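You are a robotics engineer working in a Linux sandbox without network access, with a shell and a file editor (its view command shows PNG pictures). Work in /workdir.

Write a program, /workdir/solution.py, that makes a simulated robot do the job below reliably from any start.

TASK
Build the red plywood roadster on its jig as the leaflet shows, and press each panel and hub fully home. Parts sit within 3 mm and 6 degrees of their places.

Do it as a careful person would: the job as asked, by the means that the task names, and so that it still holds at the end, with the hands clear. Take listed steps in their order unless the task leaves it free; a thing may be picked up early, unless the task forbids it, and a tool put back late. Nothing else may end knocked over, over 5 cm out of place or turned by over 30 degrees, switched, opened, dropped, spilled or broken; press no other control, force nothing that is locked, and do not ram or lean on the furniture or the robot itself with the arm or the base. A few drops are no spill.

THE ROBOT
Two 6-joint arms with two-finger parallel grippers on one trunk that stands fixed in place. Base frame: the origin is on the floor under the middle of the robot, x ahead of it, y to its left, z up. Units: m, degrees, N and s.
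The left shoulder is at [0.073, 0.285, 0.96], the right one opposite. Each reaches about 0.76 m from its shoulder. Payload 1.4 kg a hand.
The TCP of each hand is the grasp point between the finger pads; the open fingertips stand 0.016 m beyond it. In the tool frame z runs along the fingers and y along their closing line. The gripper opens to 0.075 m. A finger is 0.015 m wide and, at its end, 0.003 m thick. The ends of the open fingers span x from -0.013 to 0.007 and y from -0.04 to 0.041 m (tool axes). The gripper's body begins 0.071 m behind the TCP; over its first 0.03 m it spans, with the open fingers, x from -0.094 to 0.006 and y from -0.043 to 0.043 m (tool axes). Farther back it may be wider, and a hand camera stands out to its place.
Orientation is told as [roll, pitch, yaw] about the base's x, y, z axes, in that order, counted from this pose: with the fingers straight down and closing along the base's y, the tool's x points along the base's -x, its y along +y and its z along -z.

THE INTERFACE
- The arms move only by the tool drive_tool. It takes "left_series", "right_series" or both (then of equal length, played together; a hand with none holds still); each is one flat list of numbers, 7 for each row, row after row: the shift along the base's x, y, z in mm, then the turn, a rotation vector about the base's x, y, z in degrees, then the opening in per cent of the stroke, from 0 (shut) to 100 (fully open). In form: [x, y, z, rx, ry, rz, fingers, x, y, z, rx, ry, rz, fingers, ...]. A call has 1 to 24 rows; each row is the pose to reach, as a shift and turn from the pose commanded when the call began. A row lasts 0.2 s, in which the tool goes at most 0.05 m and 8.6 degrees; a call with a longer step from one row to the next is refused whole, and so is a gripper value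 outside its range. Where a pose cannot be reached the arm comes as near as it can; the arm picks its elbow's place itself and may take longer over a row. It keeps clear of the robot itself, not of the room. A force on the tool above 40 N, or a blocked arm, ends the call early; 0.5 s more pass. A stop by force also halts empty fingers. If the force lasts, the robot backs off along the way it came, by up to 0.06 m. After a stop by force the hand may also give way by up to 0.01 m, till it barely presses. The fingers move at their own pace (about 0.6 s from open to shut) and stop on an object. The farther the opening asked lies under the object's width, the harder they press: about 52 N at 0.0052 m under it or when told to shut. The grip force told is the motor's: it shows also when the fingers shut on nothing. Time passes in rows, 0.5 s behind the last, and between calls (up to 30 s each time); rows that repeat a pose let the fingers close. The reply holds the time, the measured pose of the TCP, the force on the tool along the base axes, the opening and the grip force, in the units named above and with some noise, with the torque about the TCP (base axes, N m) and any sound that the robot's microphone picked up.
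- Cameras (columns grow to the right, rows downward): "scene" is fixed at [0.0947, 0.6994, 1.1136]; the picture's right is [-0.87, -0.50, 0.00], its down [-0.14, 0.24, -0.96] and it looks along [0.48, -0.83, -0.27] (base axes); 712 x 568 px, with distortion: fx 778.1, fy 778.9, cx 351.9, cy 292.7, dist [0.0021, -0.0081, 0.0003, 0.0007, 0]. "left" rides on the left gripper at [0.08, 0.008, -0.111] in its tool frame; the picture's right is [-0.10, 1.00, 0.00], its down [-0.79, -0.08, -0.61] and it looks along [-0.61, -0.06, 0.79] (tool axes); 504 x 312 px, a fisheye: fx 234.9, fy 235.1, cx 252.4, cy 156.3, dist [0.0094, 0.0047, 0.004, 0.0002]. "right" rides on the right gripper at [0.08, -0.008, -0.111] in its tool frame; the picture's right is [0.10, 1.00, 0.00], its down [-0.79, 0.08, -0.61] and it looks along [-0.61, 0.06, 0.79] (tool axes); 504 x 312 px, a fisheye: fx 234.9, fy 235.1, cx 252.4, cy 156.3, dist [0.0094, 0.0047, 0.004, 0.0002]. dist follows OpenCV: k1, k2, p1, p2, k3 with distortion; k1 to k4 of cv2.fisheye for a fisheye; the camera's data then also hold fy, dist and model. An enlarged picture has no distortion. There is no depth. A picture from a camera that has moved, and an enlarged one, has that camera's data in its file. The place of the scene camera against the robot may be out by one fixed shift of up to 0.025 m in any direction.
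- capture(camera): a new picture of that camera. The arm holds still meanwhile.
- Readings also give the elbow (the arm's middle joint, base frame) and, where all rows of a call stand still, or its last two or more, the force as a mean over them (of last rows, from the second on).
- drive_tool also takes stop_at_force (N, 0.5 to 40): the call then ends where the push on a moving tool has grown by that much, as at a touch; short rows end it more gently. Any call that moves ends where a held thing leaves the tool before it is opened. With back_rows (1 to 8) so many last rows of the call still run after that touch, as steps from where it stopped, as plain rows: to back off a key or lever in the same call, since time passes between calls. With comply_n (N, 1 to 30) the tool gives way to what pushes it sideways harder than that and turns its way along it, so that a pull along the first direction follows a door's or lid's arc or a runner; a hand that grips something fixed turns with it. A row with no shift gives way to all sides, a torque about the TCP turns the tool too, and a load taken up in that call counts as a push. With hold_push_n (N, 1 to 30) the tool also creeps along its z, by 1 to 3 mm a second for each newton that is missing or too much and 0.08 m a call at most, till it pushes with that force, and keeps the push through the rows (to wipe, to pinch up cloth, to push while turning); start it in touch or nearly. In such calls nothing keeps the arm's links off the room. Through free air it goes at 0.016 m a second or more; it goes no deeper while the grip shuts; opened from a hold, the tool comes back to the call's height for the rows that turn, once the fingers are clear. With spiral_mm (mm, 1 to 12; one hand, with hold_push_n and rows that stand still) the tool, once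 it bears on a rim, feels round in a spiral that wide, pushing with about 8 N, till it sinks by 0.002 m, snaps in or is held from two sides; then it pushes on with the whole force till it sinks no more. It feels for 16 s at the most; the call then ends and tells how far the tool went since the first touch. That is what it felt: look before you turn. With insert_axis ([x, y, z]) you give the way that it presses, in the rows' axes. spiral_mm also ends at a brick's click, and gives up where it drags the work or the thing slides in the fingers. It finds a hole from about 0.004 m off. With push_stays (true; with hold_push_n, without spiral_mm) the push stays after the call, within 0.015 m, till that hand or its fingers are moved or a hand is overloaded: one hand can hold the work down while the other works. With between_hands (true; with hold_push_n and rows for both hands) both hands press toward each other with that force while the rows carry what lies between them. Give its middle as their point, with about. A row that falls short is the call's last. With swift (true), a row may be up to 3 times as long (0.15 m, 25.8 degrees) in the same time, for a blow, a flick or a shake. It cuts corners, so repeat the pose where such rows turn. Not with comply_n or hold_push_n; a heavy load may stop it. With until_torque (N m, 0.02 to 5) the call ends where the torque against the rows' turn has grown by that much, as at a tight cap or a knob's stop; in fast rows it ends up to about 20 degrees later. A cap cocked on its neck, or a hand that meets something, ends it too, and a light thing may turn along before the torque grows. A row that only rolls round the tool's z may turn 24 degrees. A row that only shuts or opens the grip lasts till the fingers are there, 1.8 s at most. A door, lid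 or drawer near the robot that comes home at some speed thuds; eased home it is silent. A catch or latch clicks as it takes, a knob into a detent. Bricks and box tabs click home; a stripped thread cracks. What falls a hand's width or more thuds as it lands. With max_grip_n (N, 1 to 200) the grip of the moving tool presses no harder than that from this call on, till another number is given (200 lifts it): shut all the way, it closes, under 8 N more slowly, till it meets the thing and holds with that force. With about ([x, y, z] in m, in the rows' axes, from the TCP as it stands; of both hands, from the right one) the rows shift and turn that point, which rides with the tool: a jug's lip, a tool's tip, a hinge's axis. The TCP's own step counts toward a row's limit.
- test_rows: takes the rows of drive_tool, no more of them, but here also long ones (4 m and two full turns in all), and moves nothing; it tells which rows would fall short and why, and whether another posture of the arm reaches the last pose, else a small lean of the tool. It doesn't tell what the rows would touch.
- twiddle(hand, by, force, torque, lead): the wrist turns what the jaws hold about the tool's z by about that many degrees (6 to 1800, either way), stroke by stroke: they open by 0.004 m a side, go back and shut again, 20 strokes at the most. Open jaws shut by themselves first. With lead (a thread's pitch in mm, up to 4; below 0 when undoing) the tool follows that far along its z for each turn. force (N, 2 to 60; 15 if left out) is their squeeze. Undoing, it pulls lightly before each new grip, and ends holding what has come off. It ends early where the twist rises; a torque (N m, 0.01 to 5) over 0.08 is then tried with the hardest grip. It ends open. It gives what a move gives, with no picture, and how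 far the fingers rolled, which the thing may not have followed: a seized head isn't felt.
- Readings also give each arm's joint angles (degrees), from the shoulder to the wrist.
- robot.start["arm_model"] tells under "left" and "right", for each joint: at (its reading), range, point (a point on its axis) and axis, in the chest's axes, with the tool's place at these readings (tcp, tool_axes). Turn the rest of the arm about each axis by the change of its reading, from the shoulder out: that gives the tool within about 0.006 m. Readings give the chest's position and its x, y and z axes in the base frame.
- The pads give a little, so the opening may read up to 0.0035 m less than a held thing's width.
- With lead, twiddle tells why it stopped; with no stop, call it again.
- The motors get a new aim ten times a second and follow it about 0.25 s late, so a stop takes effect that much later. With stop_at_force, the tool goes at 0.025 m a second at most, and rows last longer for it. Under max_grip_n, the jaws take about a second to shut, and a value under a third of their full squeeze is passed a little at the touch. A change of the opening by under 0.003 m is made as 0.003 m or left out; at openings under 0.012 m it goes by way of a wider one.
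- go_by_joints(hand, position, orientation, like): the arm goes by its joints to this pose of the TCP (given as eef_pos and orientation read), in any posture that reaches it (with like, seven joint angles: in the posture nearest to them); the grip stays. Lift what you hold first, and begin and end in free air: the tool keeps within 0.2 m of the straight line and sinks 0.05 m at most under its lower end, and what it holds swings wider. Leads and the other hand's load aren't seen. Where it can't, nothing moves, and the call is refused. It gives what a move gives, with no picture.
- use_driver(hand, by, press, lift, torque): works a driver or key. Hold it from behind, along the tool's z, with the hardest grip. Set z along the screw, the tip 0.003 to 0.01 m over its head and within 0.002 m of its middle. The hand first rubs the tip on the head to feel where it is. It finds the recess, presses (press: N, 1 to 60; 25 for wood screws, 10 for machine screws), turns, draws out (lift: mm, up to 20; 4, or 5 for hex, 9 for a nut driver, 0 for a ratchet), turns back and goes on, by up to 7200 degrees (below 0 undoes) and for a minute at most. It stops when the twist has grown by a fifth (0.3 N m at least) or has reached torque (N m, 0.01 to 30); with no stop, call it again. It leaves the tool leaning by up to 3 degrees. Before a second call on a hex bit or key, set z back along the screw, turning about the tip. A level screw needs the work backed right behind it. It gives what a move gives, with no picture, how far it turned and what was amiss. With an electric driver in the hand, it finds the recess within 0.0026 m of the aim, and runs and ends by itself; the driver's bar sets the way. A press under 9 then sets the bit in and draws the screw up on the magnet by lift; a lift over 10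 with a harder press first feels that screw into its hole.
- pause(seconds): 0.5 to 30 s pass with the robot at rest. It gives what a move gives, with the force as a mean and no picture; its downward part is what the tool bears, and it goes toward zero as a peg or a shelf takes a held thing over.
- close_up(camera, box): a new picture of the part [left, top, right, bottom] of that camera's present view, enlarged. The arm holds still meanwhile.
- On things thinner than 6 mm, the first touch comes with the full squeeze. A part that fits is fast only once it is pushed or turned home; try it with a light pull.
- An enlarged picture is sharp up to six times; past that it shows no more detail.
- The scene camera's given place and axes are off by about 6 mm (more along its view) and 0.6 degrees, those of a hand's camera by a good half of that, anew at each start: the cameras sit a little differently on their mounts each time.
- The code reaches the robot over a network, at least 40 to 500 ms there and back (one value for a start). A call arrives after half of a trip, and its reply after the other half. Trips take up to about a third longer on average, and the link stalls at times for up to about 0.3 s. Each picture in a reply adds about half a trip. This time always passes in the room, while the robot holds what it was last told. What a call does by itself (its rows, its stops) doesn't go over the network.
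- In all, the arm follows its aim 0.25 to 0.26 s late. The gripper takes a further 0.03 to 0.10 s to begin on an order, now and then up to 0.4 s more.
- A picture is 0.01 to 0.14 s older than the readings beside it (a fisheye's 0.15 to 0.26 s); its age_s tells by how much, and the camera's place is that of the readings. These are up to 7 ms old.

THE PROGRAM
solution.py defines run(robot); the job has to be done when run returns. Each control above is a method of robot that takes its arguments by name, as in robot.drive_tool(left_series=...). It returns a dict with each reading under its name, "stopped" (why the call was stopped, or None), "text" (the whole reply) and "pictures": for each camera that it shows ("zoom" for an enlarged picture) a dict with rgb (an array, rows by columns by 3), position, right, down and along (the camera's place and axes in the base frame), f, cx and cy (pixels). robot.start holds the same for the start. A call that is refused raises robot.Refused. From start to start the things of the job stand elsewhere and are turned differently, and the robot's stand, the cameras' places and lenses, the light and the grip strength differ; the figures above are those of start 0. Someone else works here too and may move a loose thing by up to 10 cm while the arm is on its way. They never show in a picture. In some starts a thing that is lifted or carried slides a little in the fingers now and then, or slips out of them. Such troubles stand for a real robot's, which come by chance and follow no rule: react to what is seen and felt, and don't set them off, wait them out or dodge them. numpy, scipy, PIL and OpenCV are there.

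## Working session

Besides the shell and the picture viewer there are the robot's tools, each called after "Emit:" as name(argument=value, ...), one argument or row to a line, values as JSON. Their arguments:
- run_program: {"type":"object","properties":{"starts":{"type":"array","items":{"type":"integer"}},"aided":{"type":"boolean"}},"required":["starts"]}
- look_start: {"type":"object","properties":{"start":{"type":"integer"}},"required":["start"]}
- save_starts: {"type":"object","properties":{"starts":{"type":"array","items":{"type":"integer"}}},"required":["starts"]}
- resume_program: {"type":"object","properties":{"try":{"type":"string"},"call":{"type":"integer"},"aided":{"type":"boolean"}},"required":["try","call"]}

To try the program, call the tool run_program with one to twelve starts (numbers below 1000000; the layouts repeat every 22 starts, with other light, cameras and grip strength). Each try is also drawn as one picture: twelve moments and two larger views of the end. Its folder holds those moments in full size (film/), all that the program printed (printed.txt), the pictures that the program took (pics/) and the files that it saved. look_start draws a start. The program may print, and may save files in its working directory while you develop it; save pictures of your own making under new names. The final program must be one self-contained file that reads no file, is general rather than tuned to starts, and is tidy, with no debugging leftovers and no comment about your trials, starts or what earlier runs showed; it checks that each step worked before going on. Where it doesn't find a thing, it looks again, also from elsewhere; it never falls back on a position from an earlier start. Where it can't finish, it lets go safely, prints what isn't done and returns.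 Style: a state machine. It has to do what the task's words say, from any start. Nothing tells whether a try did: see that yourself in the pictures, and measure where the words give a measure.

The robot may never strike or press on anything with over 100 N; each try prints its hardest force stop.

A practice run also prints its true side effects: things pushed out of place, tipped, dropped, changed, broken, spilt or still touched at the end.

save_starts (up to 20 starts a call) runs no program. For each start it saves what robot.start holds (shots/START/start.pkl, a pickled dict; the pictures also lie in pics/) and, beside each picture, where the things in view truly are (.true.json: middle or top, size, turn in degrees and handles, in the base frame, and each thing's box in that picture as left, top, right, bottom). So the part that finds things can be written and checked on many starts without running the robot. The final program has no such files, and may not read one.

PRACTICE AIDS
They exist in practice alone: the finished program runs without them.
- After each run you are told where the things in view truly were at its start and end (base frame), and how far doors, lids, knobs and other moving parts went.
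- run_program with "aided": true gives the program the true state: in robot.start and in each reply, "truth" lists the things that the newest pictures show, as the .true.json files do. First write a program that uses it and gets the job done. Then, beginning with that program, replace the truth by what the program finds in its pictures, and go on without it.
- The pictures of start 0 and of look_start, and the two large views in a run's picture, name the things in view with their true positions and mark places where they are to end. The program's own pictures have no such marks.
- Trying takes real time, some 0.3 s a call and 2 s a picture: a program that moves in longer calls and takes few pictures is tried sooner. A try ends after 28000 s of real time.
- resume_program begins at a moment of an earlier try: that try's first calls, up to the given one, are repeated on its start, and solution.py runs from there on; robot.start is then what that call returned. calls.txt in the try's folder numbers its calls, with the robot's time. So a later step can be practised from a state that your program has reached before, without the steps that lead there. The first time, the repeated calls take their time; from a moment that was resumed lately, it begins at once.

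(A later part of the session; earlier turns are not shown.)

View /workdir/pics/a.png

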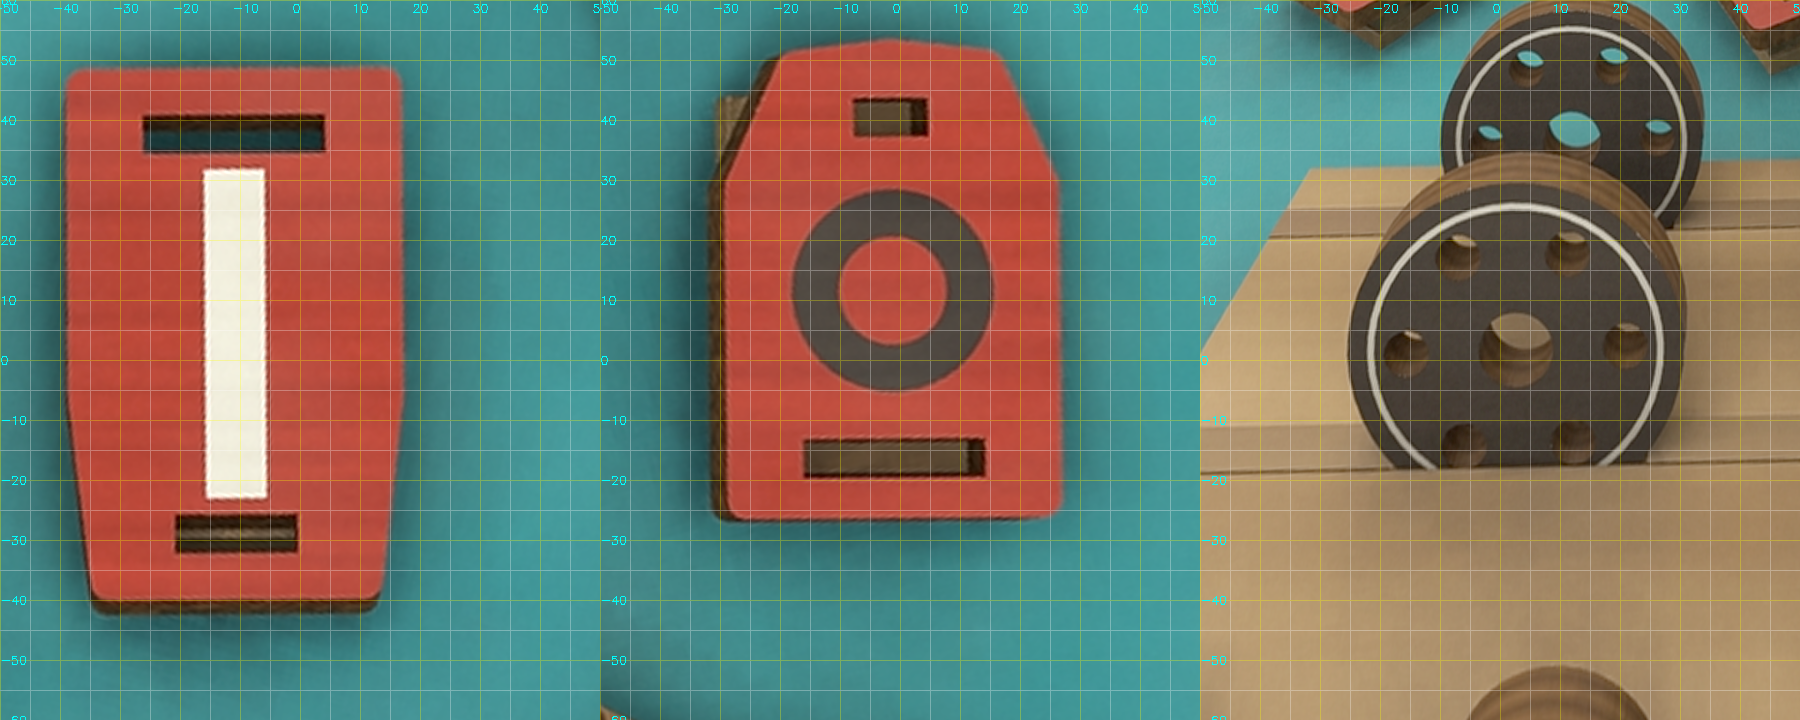

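View /workdir/pics/b.png

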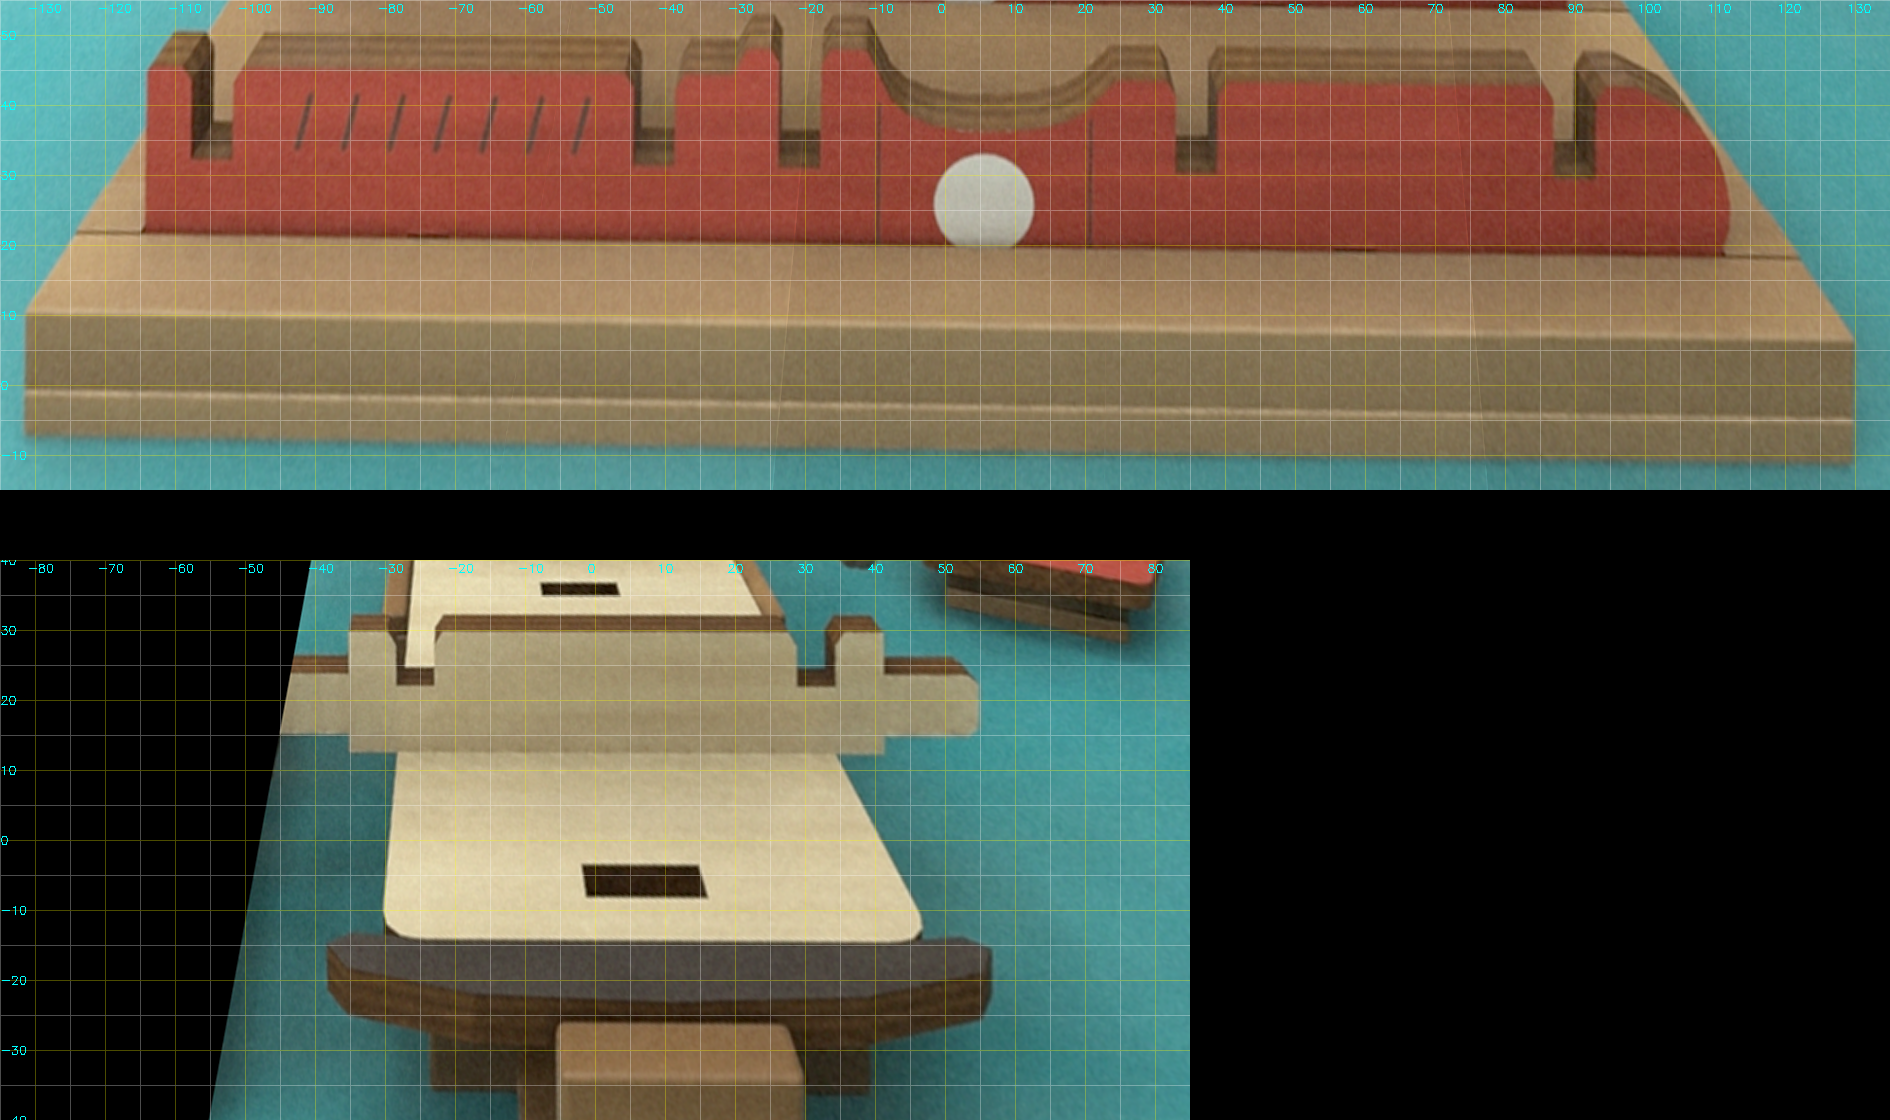

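```bash
cd /workdir; ls -la . src dev runs; cat src/10_geometry.py src/20_solids.py
```

```text
.:
total 44
drwxr-xr-x  8 agent agent 4096 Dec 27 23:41 .
drwxr-xr-x 22 root  root  4096 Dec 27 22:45 ..
drwxr-xr-x  2 agent agent 4096 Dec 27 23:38 dev
drwxr-xr-x  2 agent agent 4096 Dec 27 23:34 pics
drwxr-xr-x 10 agent agent 4096 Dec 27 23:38 runs
drwxr-xr-x 22 agent agent 4096 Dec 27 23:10 shots
-rw-r--r--  1 agent agent 6367 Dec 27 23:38 solution.py
drwxr-xr-x  2 agent agent 4096 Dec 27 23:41 src
drwxr-xr-x  3 agent agent 4096 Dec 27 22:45 start0

dev:
total 72
drwxr-xr-x 2 agent agent 4096 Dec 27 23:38 .
drwxr-xr-x 8 agent agent 4096 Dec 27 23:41 ..
-rw-r--r-- 1 agent agent  597 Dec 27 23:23 a3.py
-rw-r--r-- 1 agent agent 2107 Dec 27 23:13 base0.py
-rw-r--r-- 1 agent agent  986 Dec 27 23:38 base1.py
-rw-r--r-- 1 agent agent 1274 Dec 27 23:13 e1.py
-rw-r--r-- 1 agent agent  907 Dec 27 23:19 e2.py
-rw-r--r-- 1 agent agent 1522 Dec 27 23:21 e3.py
-rw-r--r-- 1 agent agent 2058 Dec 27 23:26 e4.py
-rw-r--r-- 1 agent agent  694 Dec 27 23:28 e5.py
-rw-r--r-- 1 agent agent 1474 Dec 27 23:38 e6.py
-rw-r--r-- 1 agent agent  844 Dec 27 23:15 k0.py
-rw-r--r-- 1 agent agent 1800 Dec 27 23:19 kin.py
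-rw-r--r-- 1 agent agent  918 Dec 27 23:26 mont.py
-rw-r--r-- 1 agent agent  713 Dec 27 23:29 t1.py
-rw-r--r-- 1 agent agent  603 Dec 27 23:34 t2.py
-rw-r--r-- 1 agent agent  973 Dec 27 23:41 t3.py
-rw-r--r-- 1 agent agent 3499 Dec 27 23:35 tools.py

runs:
total 40
drwxr-xr-x 10 agent agent 4096 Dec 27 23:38 .
drwxr-xr-x  8 agent agent 4096 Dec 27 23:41 ..
drwxr-xr-x  3 agent agent 4096 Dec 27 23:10 002_start1
drwxr-xr-x  4 agent agent 4096 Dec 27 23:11 003_start0
drwxr-xr-x  4 agent agent 4096 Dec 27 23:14 004_start0
drwxr-xr-x  4 agent agent 4096 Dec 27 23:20 005_start0
drwxr-xr-x  4 agent agent 4096 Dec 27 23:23 006_start0
drwxr-xr-x  4 agent agent 4096 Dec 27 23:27 007_start0
drwxr-xr-x  4 agent agent 4096 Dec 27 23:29 008_start0
drwxr-xr-x  4 agent agent 4096 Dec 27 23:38 009_start15

src:
total 36
drwxr-xr-x 2 agent agent  4096 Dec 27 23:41 .
drwxr-xr-x 8 agent agent  4096 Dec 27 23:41 ..
-rw-r--r-- 1 agent agent  2415 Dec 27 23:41 10_geometry.py
-rw-r--r-- 1 agent agent  9486 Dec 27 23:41 20_solids.py
-rw-r--r-- 1 agent agent 11390 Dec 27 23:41 40_vision.py
"""Builds the red plywood roadster on its jig.

Lengths are in mm, angles in degrees, poses are 4 x 4 matrices in the base frame.

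Every part is known as a cut-out of plywood. The hand cameras match these shapes against their pictures, which tells
where a hand truly is, how a part lies in the fingers and whether it has gone home. The arms are steered on that.
"""
import itertools

import cv2
import numpy as np
from scipy.spatial.transform import Rotation

# ---------------------------------------------------------------------------------------------------------- geometry

X, Y, Z = np.eye(3)


def turn(vector):
    """The pose that turns by a rotation vector."""
    pose = np.eye(4)
    pose[:3, :3] = cv2.Rodrigues(np.radians(np.asarray(vector, float)))[0]
    return pose


def shift(x, y=None, z=None):
    pose = np.eye(4)
    pose[:3, 3] = x if y is None else (x, y, z)
    return pose


def frame(u, v, origin=(0, 0, 0)):
    """The pose whose first two axes are u and v."""
    pose = shift(origin)
    pose[:3, :3] = np.array([u, v, np.cross(u, v)], float).T
    return pose


def inverse(pose):
    result = np.eye(4)
    result[:3, :3] = pose[:3, :3].T
    result[:3, 3] = -pose[:3, :3].T @ pose[:3, 3]
    return result


def apply(pose, points):
    return np.asarray(points, float) @ pose[:3, :3].T + pose[:3, 3]


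def twist(motion, pivot):
    """The pose that turns by motion[3:] about the pivot and shifts it by motion[:3]."""
    return shift(pivot + motion[:3]) @ turn(motion[3:]) @ shift(-pivot)


def difference(to, start):
    """Shift and rotation vector that take one pose to another."""
    rotation = Rotation.from_matrix(to[:3, :3] @ start[:3, :3].T)
    return np.r_[to[:3, 3] - start[:3, 3], rotation.as_rotvec(degrees=True)]


def moved(pose, motion):
    return twist(np.asarray(motion, float), pose[:3, 3]) @ pose


def norm(vectors):
    return np.linalg.norm(vectors, axis=-1)


def unit(vectors):
    return vectors / np.maximum(norm(vectors), 1e-12)[..., None]


def heading(vector):
    return np.degrees(np.arctan2(vector[1], vector[0]))


def spread(shifts, turns, axes=None):
    """Covariance of a motion, from standard deviations along and about the axes of a pose."""
    deviations = np.r_[np.ones(3) * shifts, np.ones(3) * turns]
    basis = np.kron(np.eye(2), np.eye(3) if axes is None else axes[:3, :3])
    return basis @ np.diag(deviations ** 2) @ basis.T


# ------------------------------------------------------------------------------------------------------------ solids

(NOTHING, TABLE, PALE, BURNT, BEECH, RED, BLACK, WHITE, YELLOW, ORANGE, LEATHER, METAL, HAND) = range(13)
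COLOURS = np.array([(0, 0, 0), (62, 155, 160), (228, 208, 160), (112, 72, 42), (172, 128, 80), (178, 52, 42),
                    (66, 58, 58), (232, 230, 220), (235, 195, 55), (225, 130, 45), (112, 66, 54), (190, 190, 190),
                    (66, 66, 66)], float)


def arc(u, v, radius, start, end, count):
    angles = np.radians(np.linspace(start, end, count))
    return list(zip(u + radius * np.cos(angles), v + radius * np.sin(angles)))


def circle(u, v, radius, count=24):
    return arc(u, v, radius, 0, 360, count + 1)[:-1]


def rectangle(u0, u1, v0, v1):
    return [(u0, v0), (u1, v0), (u1, v1), (u0, v1)]


def mirrored(half):
    """An outline from its right half, given from the bottom up."""
    return list(half) + [(-u, v) for u, v in half[::-1] if u]


def wound(points, sense):
    ring = np.array(points, float)
    after = np.roll(ring, -1, axis=0)
    area = np.sum(ring[:, 0] * after[:, 1] - ring[:, 1] * after[:, 0])
    return ring if area * sense > 0 else ring[::-1]


class Slab:
    """A flat cut-out: an outline with holes in the u-v plane of its frame, and prints on both faces."""

    def __init__(self, outline, holes=(), prints=(), thickness=6.0, face=PALE, rim=BURNT, pose=None, sharp=True):
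        self.pose = np.eye(4) if pose is None else pose
        self.half, self.face, self.rim, self.sharp = thickness / 2, face, rim, sharp
        self.rings = [wound(outline, 1)] + [wound(hole, -1) for hole in holes]
        self.prints = [(wound(ring, 1), colour) for ring, colour in prints]
        self.starts = np.vstack(self.rings)
        self.runs = np.vstack([np.roll(ring, -1, axis=0) - ring for ring in self.rings])
        self.normals = unit(self.runs[:, ::-1] * (1, -1))
        self.low = np.r_[self.starts.min(0), -self.half]
        self.high = np.r_[self.starts.max(0), self.half]
        self.scale = min(20.0, 1000 / np.sqrt(np.prod((self.high - self.low)[:2])))
        self.map = self.painted()

    def painted(self):
        width, height = ((self.high - self.low)[:2] * self.scale).astype(int) + 2
        picture = np.zeros((height, width), np.uint8)
        layers = [(self.rings[0], self.face)] + self.prints + [(ring, NOTHING) for ring in self.rings[1:]]
        for ring, colour in layers:
            corners = np.round((ring - self.low[:2]) * self.scale * 16).astype(np.int32)
            cv2.fillPoly(picture, [corners], int(colour), shift=4)
        return picture

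    def colour_at(self, points):
        cells = np.round((points - self.low[:2]) * self.scale).astype(int)
        inside = (cells >= 0).all(1) & (cells < self.map.shape[::-1]).all(1)
        colours = np.zeros(len(points), np.uint8)
        colours[inside] = self.map[cells[inside, 1], cells[inside, 0]]
        return colours

    def hit(self, origin, rays, limit):
        """Which rays meet the slab nearer than their limit, with depth, colour and normal there."""
        rays = np.where(np.abs(rays) < 1e-9, 1e-9, rays)
        first, second = (self.low - origin) / rays, (self.high - origin) / rays
        enter, leave = np.minimum(first, second).max(1), np.maximum(first, second).min(1)
        chosen = np.flatnonzero((enter <= leave) & (leave > 0) & (enter < limit))
        rays = rays[chosen]
        depth, colour, normal = np.full(len(chosen), np.inf), np.zeros(len(chosen), np.uint8), np.zeros_like(rays)
        if len(chosen) and abs(origin[2]) > self.half:
            reach = (np.sign(origin[2]) * self.half - origin[2]) / rays[:, 2]
            colour = self.colour_at(origin[:2] + reach[:, None] * rays[:, :2])
            depth[colour > 0] = reach[colour > 0]
            normal[:, 2] = np.sign(origin[2])
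        rest = np.flatnonzero(colour == 0)
        facing = np.flatnonzero(np.sum((origin[:2] - self.starts) * self.normals, 1) > 0)
        if len(rest) and len(facing):
            to, run, ray = self.starts[facing] - origin[:2], self.runs[facing], rays[rest, None]
            cross = ray[..., 0] * run[:, 1] - ray[..., 1] * run[:, 0] + 1e-12
            reach = (to[:, 0] * run[:, 1] - to[:, 1] * run[:, 0]) / cross
            along = (to[:, 0] * ray[..., 1] - to[:, 1] * ray[..., 0]) / cross
            missed = (along < 0) | (along > 1) | (reach <= 0) | (np.abs(origin[2] + reach * ray[..., 2]) > self.half)
            reach[missed] = np.inf
            depth[rest], colour[rest] = reach.min(1), self.rim
            normal[rest] = np.c_[self.normals[facing[reach.argmin(1)]], np.zeros(len(rest))]
        nearer = depth < limit[chosen]
        return chosen[nearer], depth[nearer], colour[nearer], normal[nearer]

    def lines(self):
        """The edges that can show in a picture, as pairs of points in the frame of the body."""
        pairs = []
        for ring in self.rings + [ring for ring, _ in self.prints]:
            for w in (-self.half, self.half):
                corners = np.c_[ring, np.full(len(ring), w)]
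                pairs += zip(corners, np.roll(corners, -1, axis=0))
        for ring in self.rings:
            runs = unit(np.roll(ring, -1, axis=0) - ring)
            for corner in ring[np.sum(runs * np.roll(runs, 1, axis=0), 1) < 0.87]:
                pairs.append((np.r_[corner, -self.half], np.r_[corner, self.half]))
        return apply(self.pose, pairs)

    def distance(self, points):
        """How far points, in the frame of the body, lie outside the slab."""
        points = apply(inverse(self.pose), points)
        result = norm(np.maximum(np.maximum(self.low - points, points - self.high), 0))
        near = np.flatnonzero(result < 25)
        if len(near):
            to = points[near, None, :2] - self.starts
            share = np.clip(np.sum(to * self.runs, 2) / np.sum(self.runs ** 2, 1), 0, 1)
            across = norm(to - share[..., None] * self.runs).min(1)
            across[self.colour_at(points[near, :2]) > 0] *= -1
            above = np.abs(points[near, 2]) - self.half
            outside = np.hypot(np.maximum(across, 0), np.maximum(above, 0))
            result[near] = outside + np.minimum(np.maximum(across, above), 0)
        return result


def block(x0, x1, y0, y1, z0, z1, colour, sharp=True):
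    return Slab(rectangle(x0, x1, y0, y1), thickness=z1 - z0, face=colour, rim=colour,
                pose=shift(0, 0, (z0 + z1) / 2), sharp=sharp)


class Shape:
    """Slabs joined rigidly, with points along their edges."""

    def __init__(self, *slabs):
        self.slabs = slabs
        points, tangents, sharp, self.line_of = [], [], [], []
        for number, slab in enumerate(slabs):
            for line, (start, end) in enumerate(slab.lines()):
                count = max(1, int(norm(end - start) / (1.0 if slab.sharp else 3.0)))
                points.append(start + (np.arange(count)[:, None] + 0.5) / count * (end - start))
                tangents += [unit(end - start)] * count
                sharp += [slab.sharp] * count
        order = np.random.default_rng(0).permutation(len(sharp))
        self.points, self.tangents = np.vstack(points)[order], np.array(tangents)[order]
        self.sharp = np.array(sharp)[order]
        self.middle = (self.points.min(0) + self.points.max(0)) / 2
        self.radius = norm(self.points - self.middle).max() + 1


class Body:
    """A shape at a pose, which is counted from its carrier if it has one."""

    def __init__(self, name, shape, local=None, carrier=None):
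        self.name, self.shape, self.carrier = name, shape, carrier
        self.local = np.eye(4) if local is None else local

    @property
    def pose(self):
        return self.local if self.carrier is None else self.carrier.pose @ self.local

    @pose.setter
    def pose(self, pose):
        self.local = pose if self.carrier is None else inverse(self.carrier.pose) @ pose

    @property
    def middle(self):
        return apply(self.pose, self.shape.middle)

    def attach(self, carrier):
        pose = self.pose
        self.carrier = carrier
        self.pose = pose

    def distance(self, points, within=60):
        """How far the nearest of the points lies outside the body."""
        local = apply(inverse(self.pose), points)
        local = local[norm(local - self.shape.middle) < self.shape.radius + within]
        return min(slab.distance(local).min() for slab in self.shape.slabs) if len(local) else within


def cast(bodies, origin, rays):
    """Depth, material, normal and body number of the first thing on each ray."""
    depth, colour = np.full(len(rays), np.inf), np.zeros(len(rays), np.uint8)
    normal, owner = np.zeros_like(rays), np.full(len(rays), -1)
    for number, body in enumerate(bodies):
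        to = body.middle - origin
        near = np.flatnonzero(norm(np.cross(rays, to)) < body.shape.radius)
        for slab in body.shape.slabs if len(near) else ():
            pose = body.pose @ slab.pose
            hit, reach, material, facing = slab.hit(apply(inverse(pose), origin), rays[near] @ pose[:3, :3],
                                                    depth[near])
            hit = near[hit]
            depth[hit], colour[hit], normal[hit], owner[hit] = reach, material, facing @ pose[:3, :3].T, number
    return depth, colour, normal, owner


def shaded(colour, normal):
    return COLOURS[colour] * (0.66 + 0.34 * normal[:, 2:])
```

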